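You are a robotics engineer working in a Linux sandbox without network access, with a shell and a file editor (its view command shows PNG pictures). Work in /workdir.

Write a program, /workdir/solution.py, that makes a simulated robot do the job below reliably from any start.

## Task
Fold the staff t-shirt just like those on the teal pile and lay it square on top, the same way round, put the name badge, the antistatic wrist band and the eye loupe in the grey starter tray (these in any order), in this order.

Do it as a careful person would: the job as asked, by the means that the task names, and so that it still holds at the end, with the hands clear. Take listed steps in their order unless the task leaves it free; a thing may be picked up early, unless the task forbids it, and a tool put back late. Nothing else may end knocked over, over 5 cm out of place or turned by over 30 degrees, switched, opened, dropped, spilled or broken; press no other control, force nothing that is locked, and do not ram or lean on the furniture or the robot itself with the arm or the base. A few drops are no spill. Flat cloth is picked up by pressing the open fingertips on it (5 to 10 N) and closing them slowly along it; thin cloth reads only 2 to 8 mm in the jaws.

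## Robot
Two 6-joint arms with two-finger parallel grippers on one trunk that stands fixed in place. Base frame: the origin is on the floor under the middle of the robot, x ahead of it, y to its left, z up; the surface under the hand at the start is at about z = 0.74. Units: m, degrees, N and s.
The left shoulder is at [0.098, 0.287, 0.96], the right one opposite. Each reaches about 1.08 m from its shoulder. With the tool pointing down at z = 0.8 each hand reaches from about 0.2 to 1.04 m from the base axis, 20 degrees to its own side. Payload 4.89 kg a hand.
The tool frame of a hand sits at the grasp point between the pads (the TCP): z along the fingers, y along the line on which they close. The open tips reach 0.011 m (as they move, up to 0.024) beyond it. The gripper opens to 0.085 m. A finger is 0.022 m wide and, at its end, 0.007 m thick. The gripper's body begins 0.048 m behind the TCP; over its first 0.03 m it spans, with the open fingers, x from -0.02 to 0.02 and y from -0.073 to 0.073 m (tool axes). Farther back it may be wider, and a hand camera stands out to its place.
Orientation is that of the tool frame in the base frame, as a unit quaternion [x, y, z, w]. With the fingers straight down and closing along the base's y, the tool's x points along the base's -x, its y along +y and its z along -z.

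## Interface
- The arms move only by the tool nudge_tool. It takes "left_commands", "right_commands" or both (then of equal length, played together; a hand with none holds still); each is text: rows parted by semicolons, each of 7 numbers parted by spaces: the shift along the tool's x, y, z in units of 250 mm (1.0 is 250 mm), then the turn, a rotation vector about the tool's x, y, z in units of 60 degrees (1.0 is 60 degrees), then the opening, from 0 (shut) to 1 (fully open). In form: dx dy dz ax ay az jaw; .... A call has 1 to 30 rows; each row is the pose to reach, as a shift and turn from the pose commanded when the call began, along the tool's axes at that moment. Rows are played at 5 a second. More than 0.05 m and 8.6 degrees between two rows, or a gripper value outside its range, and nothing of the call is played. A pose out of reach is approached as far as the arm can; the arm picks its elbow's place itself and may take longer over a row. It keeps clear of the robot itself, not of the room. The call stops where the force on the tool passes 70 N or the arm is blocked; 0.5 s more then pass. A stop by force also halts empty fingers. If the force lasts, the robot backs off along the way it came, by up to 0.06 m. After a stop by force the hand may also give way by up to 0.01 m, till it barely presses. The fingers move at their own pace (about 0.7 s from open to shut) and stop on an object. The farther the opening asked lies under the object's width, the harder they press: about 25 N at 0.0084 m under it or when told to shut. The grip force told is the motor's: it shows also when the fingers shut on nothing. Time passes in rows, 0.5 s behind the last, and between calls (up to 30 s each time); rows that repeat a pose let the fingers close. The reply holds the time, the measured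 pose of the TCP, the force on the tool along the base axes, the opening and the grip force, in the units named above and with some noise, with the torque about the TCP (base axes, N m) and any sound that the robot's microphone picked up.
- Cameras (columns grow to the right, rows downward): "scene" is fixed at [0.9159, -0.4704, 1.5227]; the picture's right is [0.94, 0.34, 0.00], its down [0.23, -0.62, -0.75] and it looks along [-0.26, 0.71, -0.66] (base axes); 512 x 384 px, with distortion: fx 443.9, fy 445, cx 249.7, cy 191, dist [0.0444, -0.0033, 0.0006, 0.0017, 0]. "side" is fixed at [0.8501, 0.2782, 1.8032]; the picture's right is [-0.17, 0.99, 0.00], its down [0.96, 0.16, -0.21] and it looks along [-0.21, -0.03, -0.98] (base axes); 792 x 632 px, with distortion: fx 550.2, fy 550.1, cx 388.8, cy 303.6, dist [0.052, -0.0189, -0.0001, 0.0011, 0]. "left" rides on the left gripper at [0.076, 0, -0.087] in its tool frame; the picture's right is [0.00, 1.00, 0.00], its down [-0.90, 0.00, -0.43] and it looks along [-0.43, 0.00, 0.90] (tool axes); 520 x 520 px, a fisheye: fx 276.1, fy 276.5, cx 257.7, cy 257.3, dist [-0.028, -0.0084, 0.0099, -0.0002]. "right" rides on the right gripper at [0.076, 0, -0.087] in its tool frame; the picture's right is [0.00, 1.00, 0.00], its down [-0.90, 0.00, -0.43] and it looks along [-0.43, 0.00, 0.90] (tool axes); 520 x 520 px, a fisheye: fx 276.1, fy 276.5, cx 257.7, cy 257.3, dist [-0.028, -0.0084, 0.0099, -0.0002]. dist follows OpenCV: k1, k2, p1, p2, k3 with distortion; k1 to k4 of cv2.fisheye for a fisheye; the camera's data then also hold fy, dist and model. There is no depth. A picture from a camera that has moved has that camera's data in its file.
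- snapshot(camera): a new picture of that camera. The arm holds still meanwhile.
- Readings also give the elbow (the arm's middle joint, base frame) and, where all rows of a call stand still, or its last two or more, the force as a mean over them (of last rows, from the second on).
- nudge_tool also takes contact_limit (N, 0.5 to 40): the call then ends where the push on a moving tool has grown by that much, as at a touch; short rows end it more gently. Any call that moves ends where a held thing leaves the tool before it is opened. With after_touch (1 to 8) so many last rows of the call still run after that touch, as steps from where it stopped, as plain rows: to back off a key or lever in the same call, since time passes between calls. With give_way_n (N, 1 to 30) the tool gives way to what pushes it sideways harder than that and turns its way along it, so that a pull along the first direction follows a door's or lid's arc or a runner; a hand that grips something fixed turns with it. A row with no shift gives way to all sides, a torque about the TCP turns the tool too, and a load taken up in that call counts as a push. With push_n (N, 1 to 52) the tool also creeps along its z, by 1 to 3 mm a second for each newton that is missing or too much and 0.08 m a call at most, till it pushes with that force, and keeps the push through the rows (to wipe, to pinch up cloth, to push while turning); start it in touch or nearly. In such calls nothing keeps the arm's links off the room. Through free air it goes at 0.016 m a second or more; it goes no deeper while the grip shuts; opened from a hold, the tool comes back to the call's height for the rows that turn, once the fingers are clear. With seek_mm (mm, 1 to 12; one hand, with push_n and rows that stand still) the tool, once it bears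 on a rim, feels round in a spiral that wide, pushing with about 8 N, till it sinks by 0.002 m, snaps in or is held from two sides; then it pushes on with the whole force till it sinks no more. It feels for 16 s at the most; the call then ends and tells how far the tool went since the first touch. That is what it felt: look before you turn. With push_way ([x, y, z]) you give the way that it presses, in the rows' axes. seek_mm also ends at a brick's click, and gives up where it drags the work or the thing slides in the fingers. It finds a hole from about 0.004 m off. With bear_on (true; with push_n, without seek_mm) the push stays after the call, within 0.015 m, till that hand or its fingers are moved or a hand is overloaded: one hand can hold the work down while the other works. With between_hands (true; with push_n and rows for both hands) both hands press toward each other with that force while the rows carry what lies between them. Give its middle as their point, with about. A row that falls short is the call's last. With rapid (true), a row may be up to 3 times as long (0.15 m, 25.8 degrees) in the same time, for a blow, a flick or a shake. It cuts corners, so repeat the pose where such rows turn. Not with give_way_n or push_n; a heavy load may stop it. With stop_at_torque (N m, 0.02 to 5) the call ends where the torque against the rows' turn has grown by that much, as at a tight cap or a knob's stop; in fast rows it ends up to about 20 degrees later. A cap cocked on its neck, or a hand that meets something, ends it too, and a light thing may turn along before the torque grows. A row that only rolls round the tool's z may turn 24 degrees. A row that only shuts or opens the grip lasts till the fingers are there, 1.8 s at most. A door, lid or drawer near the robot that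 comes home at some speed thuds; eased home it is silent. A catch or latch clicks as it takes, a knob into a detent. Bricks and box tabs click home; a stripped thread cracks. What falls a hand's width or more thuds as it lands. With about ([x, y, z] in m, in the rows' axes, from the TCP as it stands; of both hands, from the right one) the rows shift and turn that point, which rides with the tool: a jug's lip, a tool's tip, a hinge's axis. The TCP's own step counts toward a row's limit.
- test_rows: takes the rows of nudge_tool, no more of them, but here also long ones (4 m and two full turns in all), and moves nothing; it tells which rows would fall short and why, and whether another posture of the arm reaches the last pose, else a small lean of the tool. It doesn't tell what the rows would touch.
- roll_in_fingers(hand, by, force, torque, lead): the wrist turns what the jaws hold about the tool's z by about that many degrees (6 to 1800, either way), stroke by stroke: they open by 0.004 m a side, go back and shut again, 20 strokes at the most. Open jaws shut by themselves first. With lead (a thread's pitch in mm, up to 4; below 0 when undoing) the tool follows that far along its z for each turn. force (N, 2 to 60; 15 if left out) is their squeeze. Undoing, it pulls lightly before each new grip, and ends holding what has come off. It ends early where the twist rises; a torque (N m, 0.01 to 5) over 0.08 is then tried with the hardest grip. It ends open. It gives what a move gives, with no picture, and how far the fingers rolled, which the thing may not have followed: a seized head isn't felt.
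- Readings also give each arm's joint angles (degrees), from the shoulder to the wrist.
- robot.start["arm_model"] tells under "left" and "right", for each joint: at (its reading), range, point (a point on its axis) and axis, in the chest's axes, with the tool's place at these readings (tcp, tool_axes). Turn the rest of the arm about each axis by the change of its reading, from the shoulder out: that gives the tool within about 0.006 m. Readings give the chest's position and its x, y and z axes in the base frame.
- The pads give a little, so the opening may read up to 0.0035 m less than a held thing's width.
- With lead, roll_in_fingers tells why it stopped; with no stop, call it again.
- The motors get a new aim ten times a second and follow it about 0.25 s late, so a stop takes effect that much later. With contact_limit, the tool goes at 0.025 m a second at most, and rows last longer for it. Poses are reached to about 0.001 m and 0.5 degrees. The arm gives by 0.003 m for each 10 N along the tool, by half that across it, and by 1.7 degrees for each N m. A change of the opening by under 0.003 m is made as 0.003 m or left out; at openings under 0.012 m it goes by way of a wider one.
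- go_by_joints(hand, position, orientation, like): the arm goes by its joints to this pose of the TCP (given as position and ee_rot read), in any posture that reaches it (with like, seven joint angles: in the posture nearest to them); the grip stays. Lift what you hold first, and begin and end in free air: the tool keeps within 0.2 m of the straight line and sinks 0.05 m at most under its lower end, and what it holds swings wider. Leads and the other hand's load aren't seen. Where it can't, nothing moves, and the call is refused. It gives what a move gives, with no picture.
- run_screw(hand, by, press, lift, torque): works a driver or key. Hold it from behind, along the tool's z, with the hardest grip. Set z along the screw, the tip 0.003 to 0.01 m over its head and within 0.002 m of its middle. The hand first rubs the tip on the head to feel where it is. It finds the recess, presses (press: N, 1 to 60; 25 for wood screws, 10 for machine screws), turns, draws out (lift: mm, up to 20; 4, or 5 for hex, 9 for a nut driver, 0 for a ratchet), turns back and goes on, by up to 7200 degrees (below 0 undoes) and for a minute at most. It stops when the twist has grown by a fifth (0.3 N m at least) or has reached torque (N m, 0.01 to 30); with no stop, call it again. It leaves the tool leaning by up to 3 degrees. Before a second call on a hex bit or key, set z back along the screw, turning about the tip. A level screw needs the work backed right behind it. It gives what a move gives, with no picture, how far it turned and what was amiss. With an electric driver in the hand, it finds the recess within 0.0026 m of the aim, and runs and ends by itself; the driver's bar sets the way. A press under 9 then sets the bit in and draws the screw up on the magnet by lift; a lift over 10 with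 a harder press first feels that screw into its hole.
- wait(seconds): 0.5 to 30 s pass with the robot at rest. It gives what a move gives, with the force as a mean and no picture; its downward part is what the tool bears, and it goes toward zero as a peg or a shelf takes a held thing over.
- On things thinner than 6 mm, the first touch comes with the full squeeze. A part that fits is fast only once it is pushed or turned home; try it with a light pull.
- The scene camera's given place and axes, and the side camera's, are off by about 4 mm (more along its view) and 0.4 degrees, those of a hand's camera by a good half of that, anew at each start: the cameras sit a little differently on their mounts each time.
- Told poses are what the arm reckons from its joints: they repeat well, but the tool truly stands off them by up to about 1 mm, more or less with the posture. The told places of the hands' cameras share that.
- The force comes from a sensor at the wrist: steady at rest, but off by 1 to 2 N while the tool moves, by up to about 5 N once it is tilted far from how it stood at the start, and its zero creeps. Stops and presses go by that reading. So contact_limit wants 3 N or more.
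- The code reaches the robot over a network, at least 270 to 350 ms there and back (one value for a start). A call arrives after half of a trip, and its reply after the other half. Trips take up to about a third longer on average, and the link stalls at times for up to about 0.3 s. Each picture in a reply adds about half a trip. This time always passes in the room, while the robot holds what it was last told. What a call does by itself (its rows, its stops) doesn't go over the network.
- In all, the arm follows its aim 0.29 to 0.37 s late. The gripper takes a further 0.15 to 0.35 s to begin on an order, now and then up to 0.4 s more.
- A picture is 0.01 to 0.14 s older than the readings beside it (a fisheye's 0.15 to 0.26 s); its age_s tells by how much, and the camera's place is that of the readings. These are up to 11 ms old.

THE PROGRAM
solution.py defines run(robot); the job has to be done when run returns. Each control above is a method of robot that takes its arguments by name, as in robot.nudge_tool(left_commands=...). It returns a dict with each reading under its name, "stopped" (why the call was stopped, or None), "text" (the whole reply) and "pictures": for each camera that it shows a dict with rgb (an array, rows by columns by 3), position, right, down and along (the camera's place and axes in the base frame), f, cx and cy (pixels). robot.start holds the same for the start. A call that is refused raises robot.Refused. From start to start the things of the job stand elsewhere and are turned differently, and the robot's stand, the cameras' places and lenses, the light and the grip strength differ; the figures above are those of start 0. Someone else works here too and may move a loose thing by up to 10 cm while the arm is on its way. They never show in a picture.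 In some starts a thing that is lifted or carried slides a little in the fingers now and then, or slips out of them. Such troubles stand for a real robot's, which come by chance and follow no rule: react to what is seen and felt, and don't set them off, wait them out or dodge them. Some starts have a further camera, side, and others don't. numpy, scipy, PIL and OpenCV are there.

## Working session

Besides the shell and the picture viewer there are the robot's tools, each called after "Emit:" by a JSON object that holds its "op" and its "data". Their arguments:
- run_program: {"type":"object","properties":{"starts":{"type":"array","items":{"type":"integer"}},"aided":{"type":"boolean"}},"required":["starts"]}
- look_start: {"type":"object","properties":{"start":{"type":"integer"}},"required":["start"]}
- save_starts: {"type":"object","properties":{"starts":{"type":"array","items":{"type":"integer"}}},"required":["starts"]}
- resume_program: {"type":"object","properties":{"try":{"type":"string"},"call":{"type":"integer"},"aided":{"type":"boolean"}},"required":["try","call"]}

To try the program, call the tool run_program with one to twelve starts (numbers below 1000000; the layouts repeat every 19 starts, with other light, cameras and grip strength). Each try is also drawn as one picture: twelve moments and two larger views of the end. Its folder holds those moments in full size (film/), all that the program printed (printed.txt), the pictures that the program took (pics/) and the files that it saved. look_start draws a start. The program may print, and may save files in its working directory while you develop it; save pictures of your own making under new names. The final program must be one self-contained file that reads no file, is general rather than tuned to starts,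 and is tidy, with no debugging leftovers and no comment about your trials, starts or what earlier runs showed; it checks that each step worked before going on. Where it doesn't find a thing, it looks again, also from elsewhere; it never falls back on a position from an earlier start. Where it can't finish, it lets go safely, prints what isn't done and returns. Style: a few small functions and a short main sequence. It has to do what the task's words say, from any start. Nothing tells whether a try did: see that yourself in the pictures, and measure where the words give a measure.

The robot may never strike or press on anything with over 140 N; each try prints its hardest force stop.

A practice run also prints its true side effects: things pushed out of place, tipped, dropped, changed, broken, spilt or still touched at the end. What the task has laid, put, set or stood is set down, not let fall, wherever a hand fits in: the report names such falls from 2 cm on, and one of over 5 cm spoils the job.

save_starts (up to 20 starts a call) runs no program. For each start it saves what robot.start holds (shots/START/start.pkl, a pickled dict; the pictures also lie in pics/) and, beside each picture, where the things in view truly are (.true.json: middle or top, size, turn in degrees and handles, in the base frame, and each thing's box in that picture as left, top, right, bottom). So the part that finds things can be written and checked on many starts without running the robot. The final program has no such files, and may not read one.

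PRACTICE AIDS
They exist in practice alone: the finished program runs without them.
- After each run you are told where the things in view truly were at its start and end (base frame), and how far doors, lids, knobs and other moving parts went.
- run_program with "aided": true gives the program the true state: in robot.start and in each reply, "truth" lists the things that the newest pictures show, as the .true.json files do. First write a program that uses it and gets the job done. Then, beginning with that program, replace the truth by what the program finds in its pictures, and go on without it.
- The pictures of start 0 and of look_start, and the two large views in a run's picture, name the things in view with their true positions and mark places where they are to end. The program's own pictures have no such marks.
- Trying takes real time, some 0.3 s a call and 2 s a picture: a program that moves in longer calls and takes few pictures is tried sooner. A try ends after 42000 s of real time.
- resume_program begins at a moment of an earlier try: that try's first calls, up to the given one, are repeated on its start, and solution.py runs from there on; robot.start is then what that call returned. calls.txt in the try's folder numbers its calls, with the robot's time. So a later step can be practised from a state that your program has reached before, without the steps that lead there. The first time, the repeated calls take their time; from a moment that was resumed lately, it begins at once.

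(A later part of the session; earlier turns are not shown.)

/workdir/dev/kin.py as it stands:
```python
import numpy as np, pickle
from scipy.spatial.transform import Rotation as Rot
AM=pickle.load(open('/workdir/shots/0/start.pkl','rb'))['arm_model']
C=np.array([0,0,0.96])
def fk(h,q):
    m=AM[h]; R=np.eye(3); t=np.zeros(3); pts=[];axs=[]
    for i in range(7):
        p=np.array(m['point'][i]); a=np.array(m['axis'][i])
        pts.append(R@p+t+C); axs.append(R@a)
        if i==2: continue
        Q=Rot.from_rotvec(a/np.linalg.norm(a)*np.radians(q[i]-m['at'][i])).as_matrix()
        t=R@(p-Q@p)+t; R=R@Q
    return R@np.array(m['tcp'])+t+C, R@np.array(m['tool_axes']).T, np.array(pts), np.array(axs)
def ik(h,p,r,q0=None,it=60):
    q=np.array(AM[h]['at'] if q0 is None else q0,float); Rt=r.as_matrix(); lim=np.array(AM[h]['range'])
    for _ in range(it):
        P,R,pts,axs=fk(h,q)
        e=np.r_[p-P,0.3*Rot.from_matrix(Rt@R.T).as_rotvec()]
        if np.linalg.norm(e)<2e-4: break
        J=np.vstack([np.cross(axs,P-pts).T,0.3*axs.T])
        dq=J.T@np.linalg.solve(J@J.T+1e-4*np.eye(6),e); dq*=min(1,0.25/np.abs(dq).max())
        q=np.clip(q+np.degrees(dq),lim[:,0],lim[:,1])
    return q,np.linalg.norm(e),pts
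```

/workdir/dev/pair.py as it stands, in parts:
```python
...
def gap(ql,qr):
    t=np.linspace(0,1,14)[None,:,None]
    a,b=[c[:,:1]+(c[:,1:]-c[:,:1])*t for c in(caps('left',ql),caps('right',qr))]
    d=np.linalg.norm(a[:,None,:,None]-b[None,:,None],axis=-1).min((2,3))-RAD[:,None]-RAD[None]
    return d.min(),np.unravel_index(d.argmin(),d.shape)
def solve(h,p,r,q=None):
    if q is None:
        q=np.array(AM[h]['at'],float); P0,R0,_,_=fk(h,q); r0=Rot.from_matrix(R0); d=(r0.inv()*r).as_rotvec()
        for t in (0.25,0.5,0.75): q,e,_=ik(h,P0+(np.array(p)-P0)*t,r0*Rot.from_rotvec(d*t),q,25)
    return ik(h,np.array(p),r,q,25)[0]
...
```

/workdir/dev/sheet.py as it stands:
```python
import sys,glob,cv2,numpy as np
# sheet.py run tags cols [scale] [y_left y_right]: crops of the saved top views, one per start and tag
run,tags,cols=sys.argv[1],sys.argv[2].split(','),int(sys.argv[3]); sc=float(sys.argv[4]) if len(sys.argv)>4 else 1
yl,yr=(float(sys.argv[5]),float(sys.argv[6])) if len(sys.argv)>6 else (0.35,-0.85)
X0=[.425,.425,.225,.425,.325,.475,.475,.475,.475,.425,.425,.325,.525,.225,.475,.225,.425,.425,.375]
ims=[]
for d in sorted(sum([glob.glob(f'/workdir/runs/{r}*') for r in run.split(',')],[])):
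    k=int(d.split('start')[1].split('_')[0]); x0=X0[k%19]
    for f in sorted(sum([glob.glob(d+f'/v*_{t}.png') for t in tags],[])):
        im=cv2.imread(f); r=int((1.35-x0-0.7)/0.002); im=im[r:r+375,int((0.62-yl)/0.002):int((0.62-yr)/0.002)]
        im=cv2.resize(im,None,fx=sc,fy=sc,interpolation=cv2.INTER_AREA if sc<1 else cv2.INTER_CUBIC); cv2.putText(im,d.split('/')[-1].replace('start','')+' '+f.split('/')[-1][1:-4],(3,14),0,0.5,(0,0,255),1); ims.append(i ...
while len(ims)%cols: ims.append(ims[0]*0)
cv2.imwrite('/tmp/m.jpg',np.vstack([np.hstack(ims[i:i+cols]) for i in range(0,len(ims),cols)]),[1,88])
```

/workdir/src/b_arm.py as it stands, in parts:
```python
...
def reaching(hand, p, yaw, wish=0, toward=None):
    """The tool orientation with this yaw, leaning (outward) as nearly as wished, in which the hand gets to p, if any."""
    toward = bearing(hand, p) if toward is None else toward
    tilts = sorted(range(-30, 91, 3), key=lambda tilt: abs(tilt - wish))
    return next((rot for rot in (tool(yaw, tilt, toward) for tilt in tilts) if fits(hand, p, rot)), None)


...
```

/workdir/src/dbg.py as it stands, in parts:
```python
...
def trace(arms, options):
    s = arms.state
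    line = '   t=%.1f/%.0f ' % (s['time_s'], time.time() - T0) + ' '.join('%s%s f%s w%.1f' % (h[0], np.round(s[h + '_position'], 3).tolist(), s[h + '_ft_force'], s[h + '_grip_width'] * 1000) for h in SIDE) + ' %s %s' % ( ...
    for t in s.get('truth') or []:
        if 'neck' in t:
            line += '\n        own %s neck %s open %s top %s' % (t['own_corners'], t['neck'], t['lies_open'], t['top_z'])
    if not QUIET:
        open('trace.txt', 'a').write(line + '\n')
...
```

View /tmp/m1.jpg

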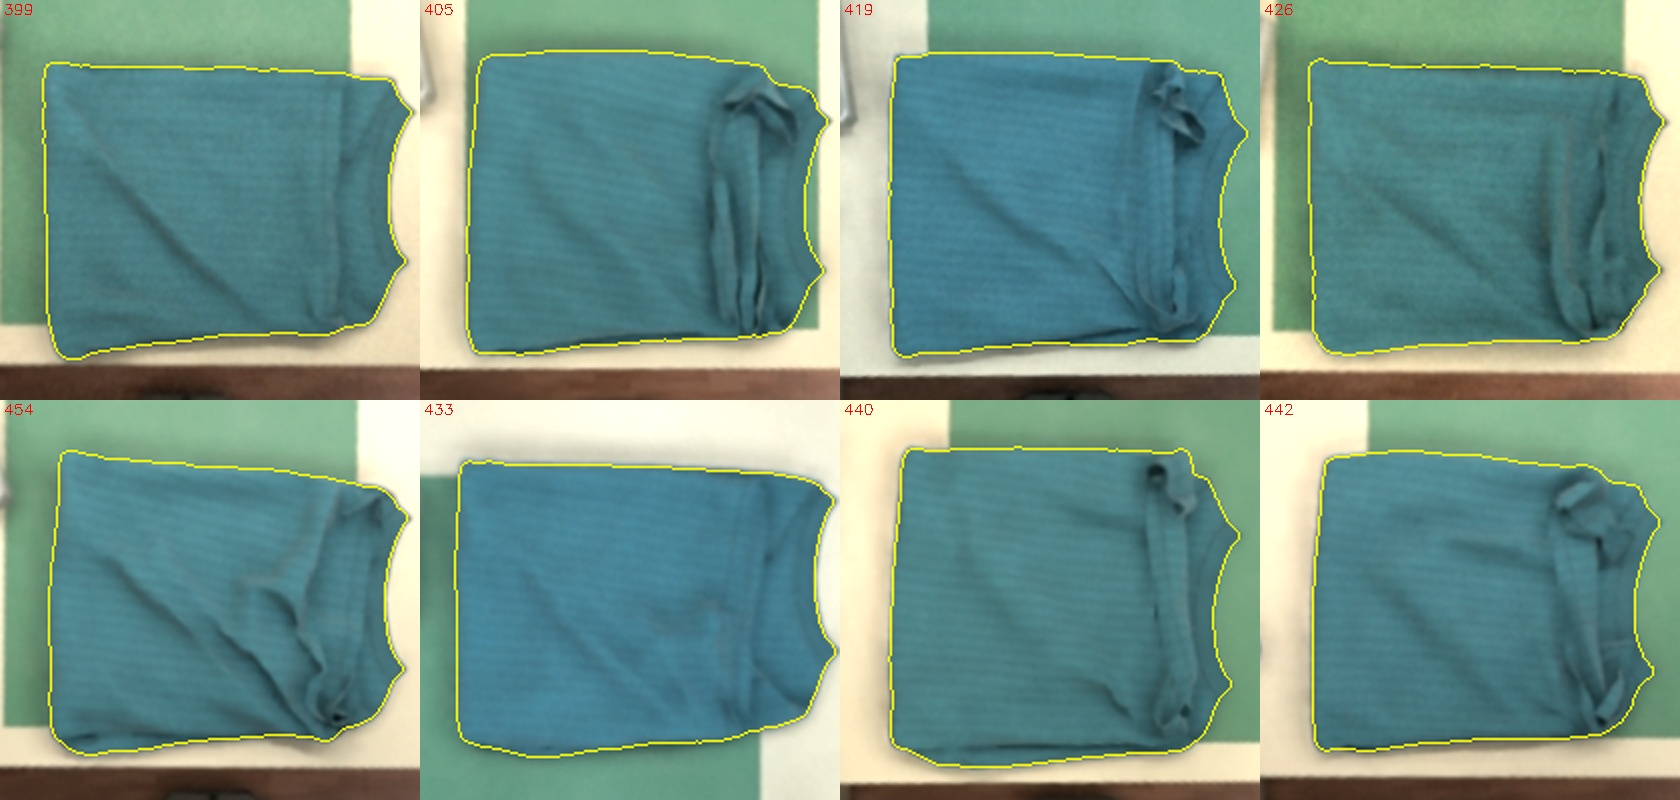

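View /tmp/m2.jpg

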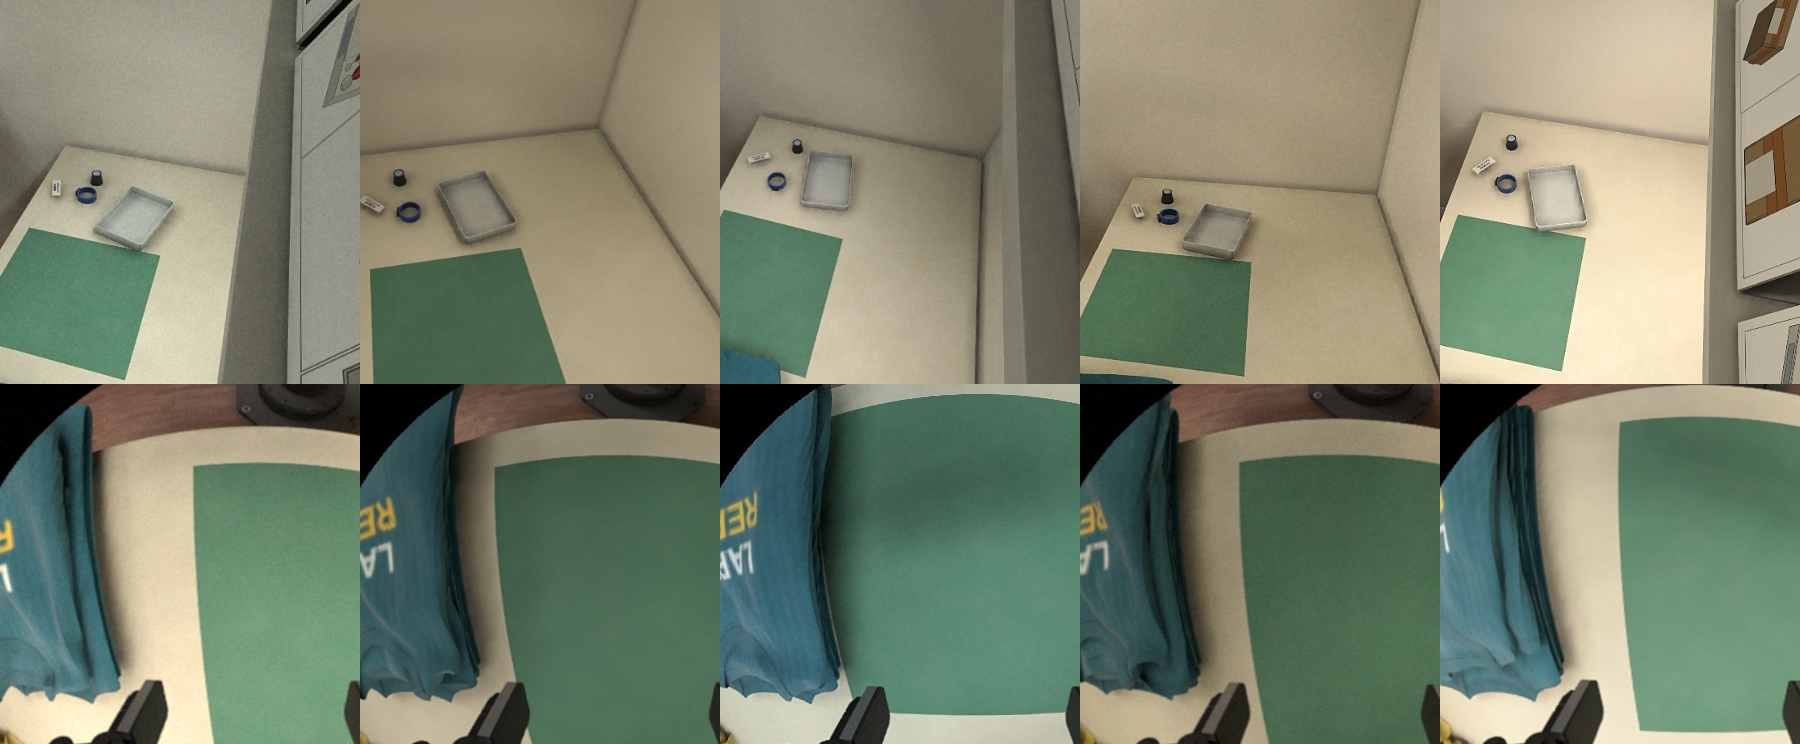

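View /workdir/runs/022_start430/film.png

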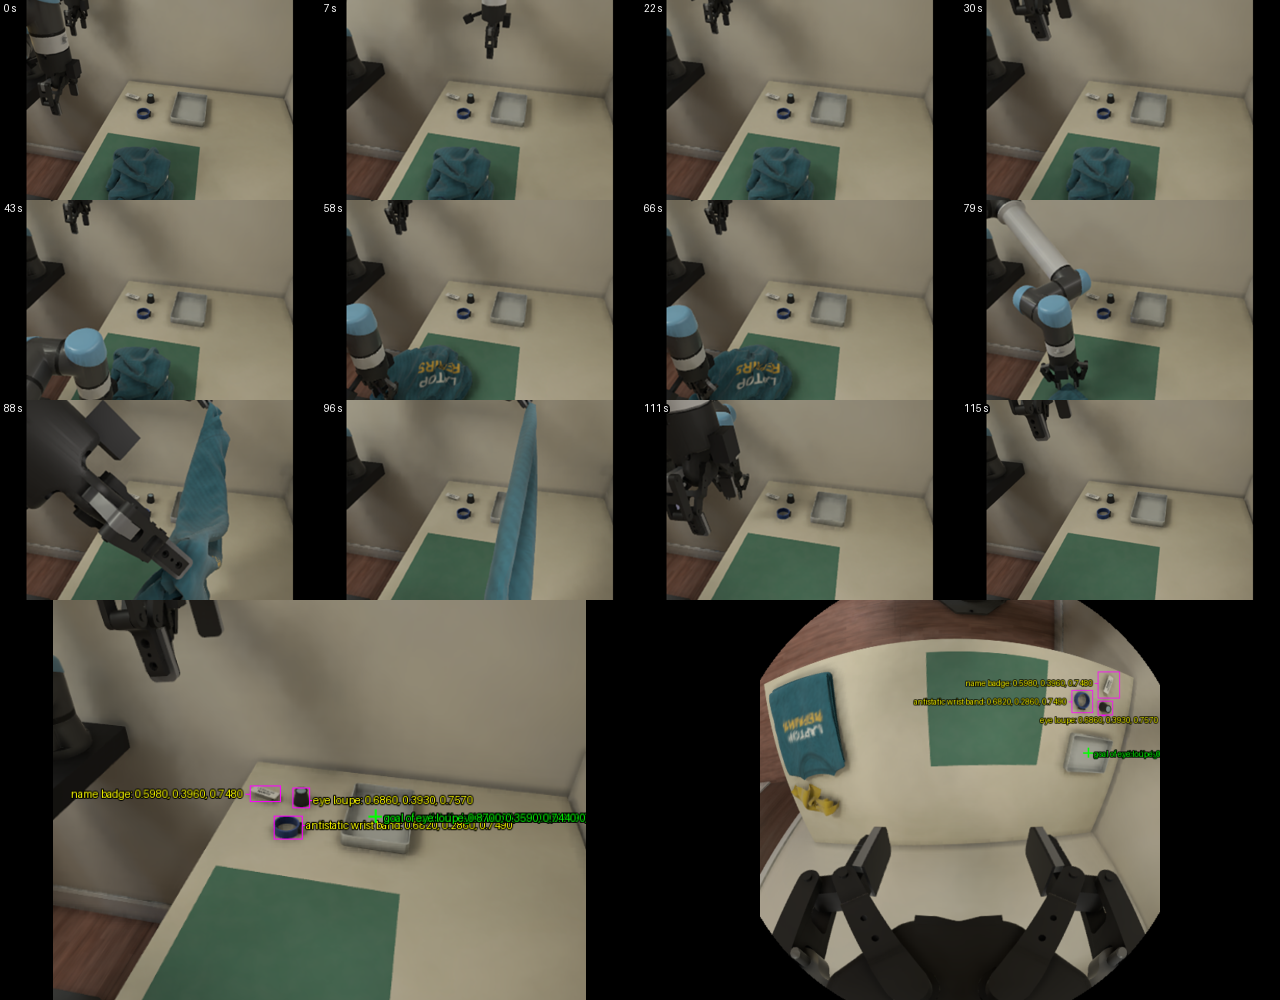

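```bash
cd /workdir && grep -v own runs/022_start411/trace.txt | cut -c1-150 | tail -4; grep -v own runs/022_start401/trace.txt | cut -c1-150 | tail -3; for s in 399 405 419 426 454; do grep "own" runs/022_start$s/trace.txt | tail -1 | cut -c100-; done; echo drag; for s in 419 426 433 440 442 454; do python3 - $s <<'E'
import sys,re
L=open(f'runs/022_start{sys.argv[1]}/trace.txt').read().split('\n')
P=[i for i,l in enumerate(L) if 'push_n' in l]
out=[]
for i,l in enumerate(L):
    m=re.search(r'neck (\[.*?\])',l)
    if m:
        n=eval(m.group(1))
        if not out or abs(n[1]-out[-1][1])>0.01: out.append(n)
print([o[1] for o in out if o[2]<0.75][-6:])
E
done; python3 dev/sheet.py 022 flat 4 0.8 0.3 -0.6
```

```text
   t=158.8/3350 l[0.615, 0.202, 0.773] f[0.0, -0.2, 0.4] w43.2 r[0.808, 0.198, 0.77] f[-1.2, 0.5, -1.6] w43.2  
   t=167.3/3510 l[0.615, 0.202, 0.768] f[0.5, -1.5, 6.6] w7.3 r[0.808, 0.198, 0.77] f[-0.9, 0.3, -1.0] w43.2 {'push_n': 7, 'push_way': [-0.0062, -0.00
   t=175.5/3735 l[0.615, 0.202, 0.768] f[1.3, -1.4, 6.6] w6.7 r[0.808, 0.199, 0.77] f[-3.9, -0.8, 7.0] w8.0 {'push_n': 7, 'push_way': [0.5437, 0.0053,
   t=179.3/3849 l[0.598, -0.084, 1.008] f[1.2, 0.2, -0.2] w3.5 r[0.796, -0.092, 1.028] f[-0.7, 0.3, -0.3] w7.3  
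   t=246.0/4956 l[0.378, -0.138, 0.769] f[1.7, 0.3, 7.5] w3.2 r[0.61, -0.136, 0.771] f[-0.3, 1.5, 7.2] w6.7 {'push_n': 7, 'push_way': [-0.0005, -0.137
   t=253.0/5271 l[0.266, -0.097, 1.14] f[0.3, 0.6, -0.3] w2.5 r[0.382, -0.291, 1.142] f[-0.2, -0.1, -0.9] w4.5  
   t=255.7/5366 l[0.233, -0.216, 1.142] f[0.5, 1.2, -0.6] w2.5 r[0.249, -0.422, 1.142] f[0.4, 0.1, -1.1] w4.5  
0.78]] neck [0.763, -0.661, 0.781] open 0.26 top 0.83
, 0.789]] neck [0.824, -0.616, 0.783] open 0.27 top 0.828
.789]] neck [0.769, -0.6, 0.786] open 0.27 top 0.825
 0.795]] neck [0.805, -0.637, 0.79] open 0.26 top 0.824
, 0.806]] neck [0.764, -0.579, 0.795] open 0.26 top 0.823
drag
[-0.243, -0.437, -0.349, -0.367, -0.15]
[-0.147, -0.536, -0.525, -0.436, -0.459, -0.229]
[-0.141, -0.536, -0.456, -0.467, -0.266]
[-0.195, -0.347, -0.386, -0.287, -0.311, -0.119]
[-0.13, -0.448, -0.35, -0.372, -0.124]
[-0.17, -0.488, -0.398, -0.415, -0.19]
```

View /tmp/m.jpg

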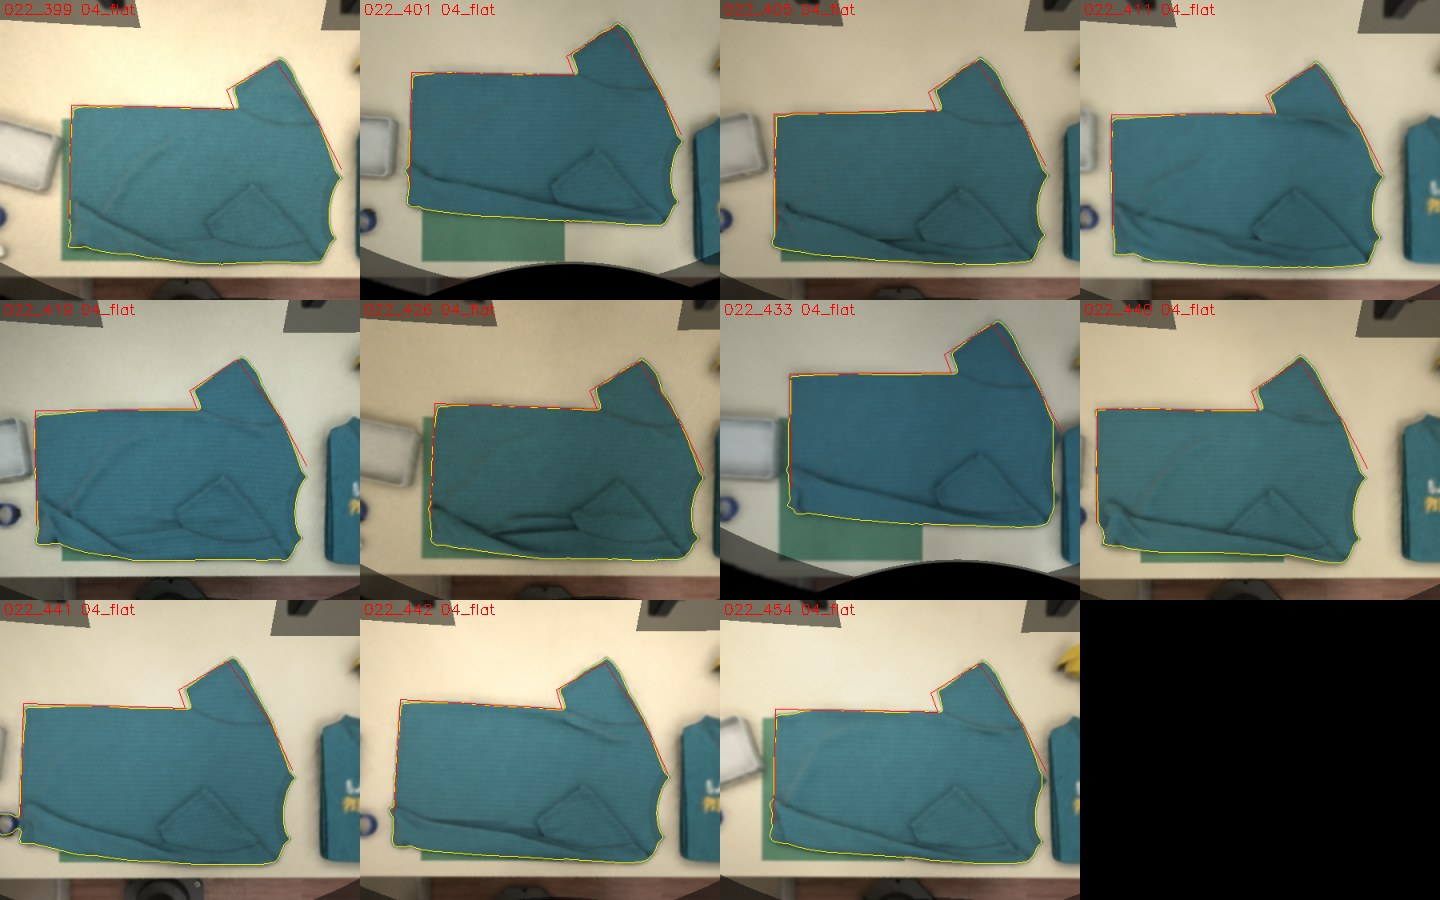

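```bash
cd /workdir/dev && cat > t9.py <<'E'
import sys; sys.path.insert(0,'/workdir'); import solution as S, numpy as np
from pair import *
def g(l,r,ll,rl):
    q={}
    for h,p,lean in (('left',l,ll),('right',r,rl)):
        rot=S.reaching(h,np.array(p),0,*lean)
        if rot is None: return 'none'
        q[h]=solve(h,np.array(p)-rot.apply([0,0,S.TIP]),rot)
    d,i=gap(q['left'],q['right']); return '%.3f%s'%(d,''.join(map(str,i)).join('()'))
opts=[((0,0),(0,0)),((15,0),(0,0)),((21,-70),(0,0)),((21,-35),(0,0)),((21,-70),(21,90)),((21,-70),(45,90)),((30,-60),(0,0)),((21,90),(0,0)),((21,45),(0,0))]
print(opts)
for x in (0.4,0.5,0.6):
  for y,z in ((0.2,0.96),(0.05,1.0),(-0.09,1.0),(-0.2,0.9),(-0.3,0.77),(-0.4,0.77),(-0.5,0.77)):
    print(x,y,z,*[g((x,y,z),(x+0.2,y,z),*o).ljust(10) for o in opts])
E
python3 t9.py
```

```text
[((0, 0), (0, 0)), ((15, 0), (0, 0)), ((21, -70), (0, 0)), ((21, -35), (0, 0)), ((21, -70), (21, 90)), ((21, -70), (45, 90)), ((30, -60), (0, 0)), ((21, 90), (0, 0)), ((21, 45), (0, 0))]
0.4 0.2 0.96 0.049(67)  0.074(67)  0.066(67)  0.078(67)  0.078(67)  0.097(67)  0.079(67)  0.055(67)  0.075(67) 
0.4 0.05 1.0 0.049(67)  0.074(67)  0.066(67)  0.078(67)  0.078(67)  0.097(67)  0.079(67)  0.055(67)  0.075(67) 
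0.4 -0.09 1.0 0.049(67)  0.074(67)  0.066(67)  0.078(67)  0.078(67)  0.096(67)  0.079(67)  0.034(44)  0.075(67) 
0.4 -0.2 0.9 0.049(67)  0.074(67)  0.066(67)  0.078(67)  0.078(67)  0.097(67)  0.079(67)  0.005(34)  0.068(34) 
0.4 -0.3 0.77 0.049(67)  0.074(67)  0.066(67)  0.078(67)  0.078(67)  0.097(67)  0.079(67)  -0.018(34) 0.045(34) 
0.4 -0.4 0.77 0.049(67)  0.059(41)  0.066(67)  0.066(41)  0.078(67)  0.084(41)  0.079(67)  0.038(44)  0.035(34) 
0.4 -0.5 0.77 none       none       0.066(67)  0.054(41)  0.067(41)  0.047(41)  0.071(41)  0.054(67)  none      
0.5 0.2 0.96 0.033(67)  0.055(67)  0.048(67)  0.060(67)  0.078(67)  0.097(67)  0.061(67)  0.037(64)  0.057(67) 
0.5 0.05 1.0 0.049(67)  0.074(67)  0.066(67)  0.078(67)  0.078(67)  0.097(67)  0.079(67)  0.055(67)  0.075(67) 
0.5 -0.09 1.0 0.049(67)  0.074(67)  0.066(67)  0.078(67)  0.078(67)  0.096(67)  0.079(67)  0.042(44)  0.075(67) 
0.5 -0.2 0.9 0.049(67)  0.074(67)  0.066(67)  0.078(67)  0.078(67)  0.097(67)  0.079(67)  0.016(44)  0.075(67) 
0.5 -0.3 0.77 0.049(67)  0.074(67)  0.066(67)  0.078(67)  0.078(67)  0.097(67)  0.079(67)  0.020(34)  0.062(34) 
0.5 -0.4 0.77 0.069(67)  0.074(67)  0.066(67)  0.078(67)  0.078(67)  0.097(67)  0.079(67)  0.050(67)  0.022(67) 
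0.5 -0.5 0.77 none       none       0.071(67)  0.094(67)  0.084(67)  0.103(67)  0.079(67)  0.061(67)  none      
0.6 0.2 0.96 -0.030(65) -0.005(64) 0.022(67)  0.026(64)  0.087(67)  0.097(67)  0.034(67)  -0.050(54) -0.021(64)
0.6 0.05 1.0 0.038(67)  0.061(67)  0.054(67)  0.066(67)  0.078(67)  0.097(67)  0.067(67)  0.042(54)  0.063(67) 
0.6 -0.09 1.0 0.049(67)  0.074(67)  0.066(67)  0.078(67)  0.078(67)  0.096(67)  0.079(67)  0.050(44)  0.075(67) 
0.6 -0.2 0.9 0.049(67)  0.074(67)  0.066(67)  0.078(67)  0.078(67)  0.097(67)  0.079(67)  0.049(44)  0.075(67) 
0.6 -0.3 0.77 0.049(67)  0.074(67)  0.066(67)  0.078(67)  0.078(67)  0.097(67)  0.079(67)  0.049(67)  0.061(67) 
0.6 -0.4 0.77 0.108(67)  0.108(67)  0.066(67)  0.078(67)  0.078(67)  0.097(67)  0.079(67)  0.055(67)  none      
0.6 -0.5 0.77 none       none       0.091(67)  none       0.107(67)  0.126(67)  0.095(67)  none       none      
```

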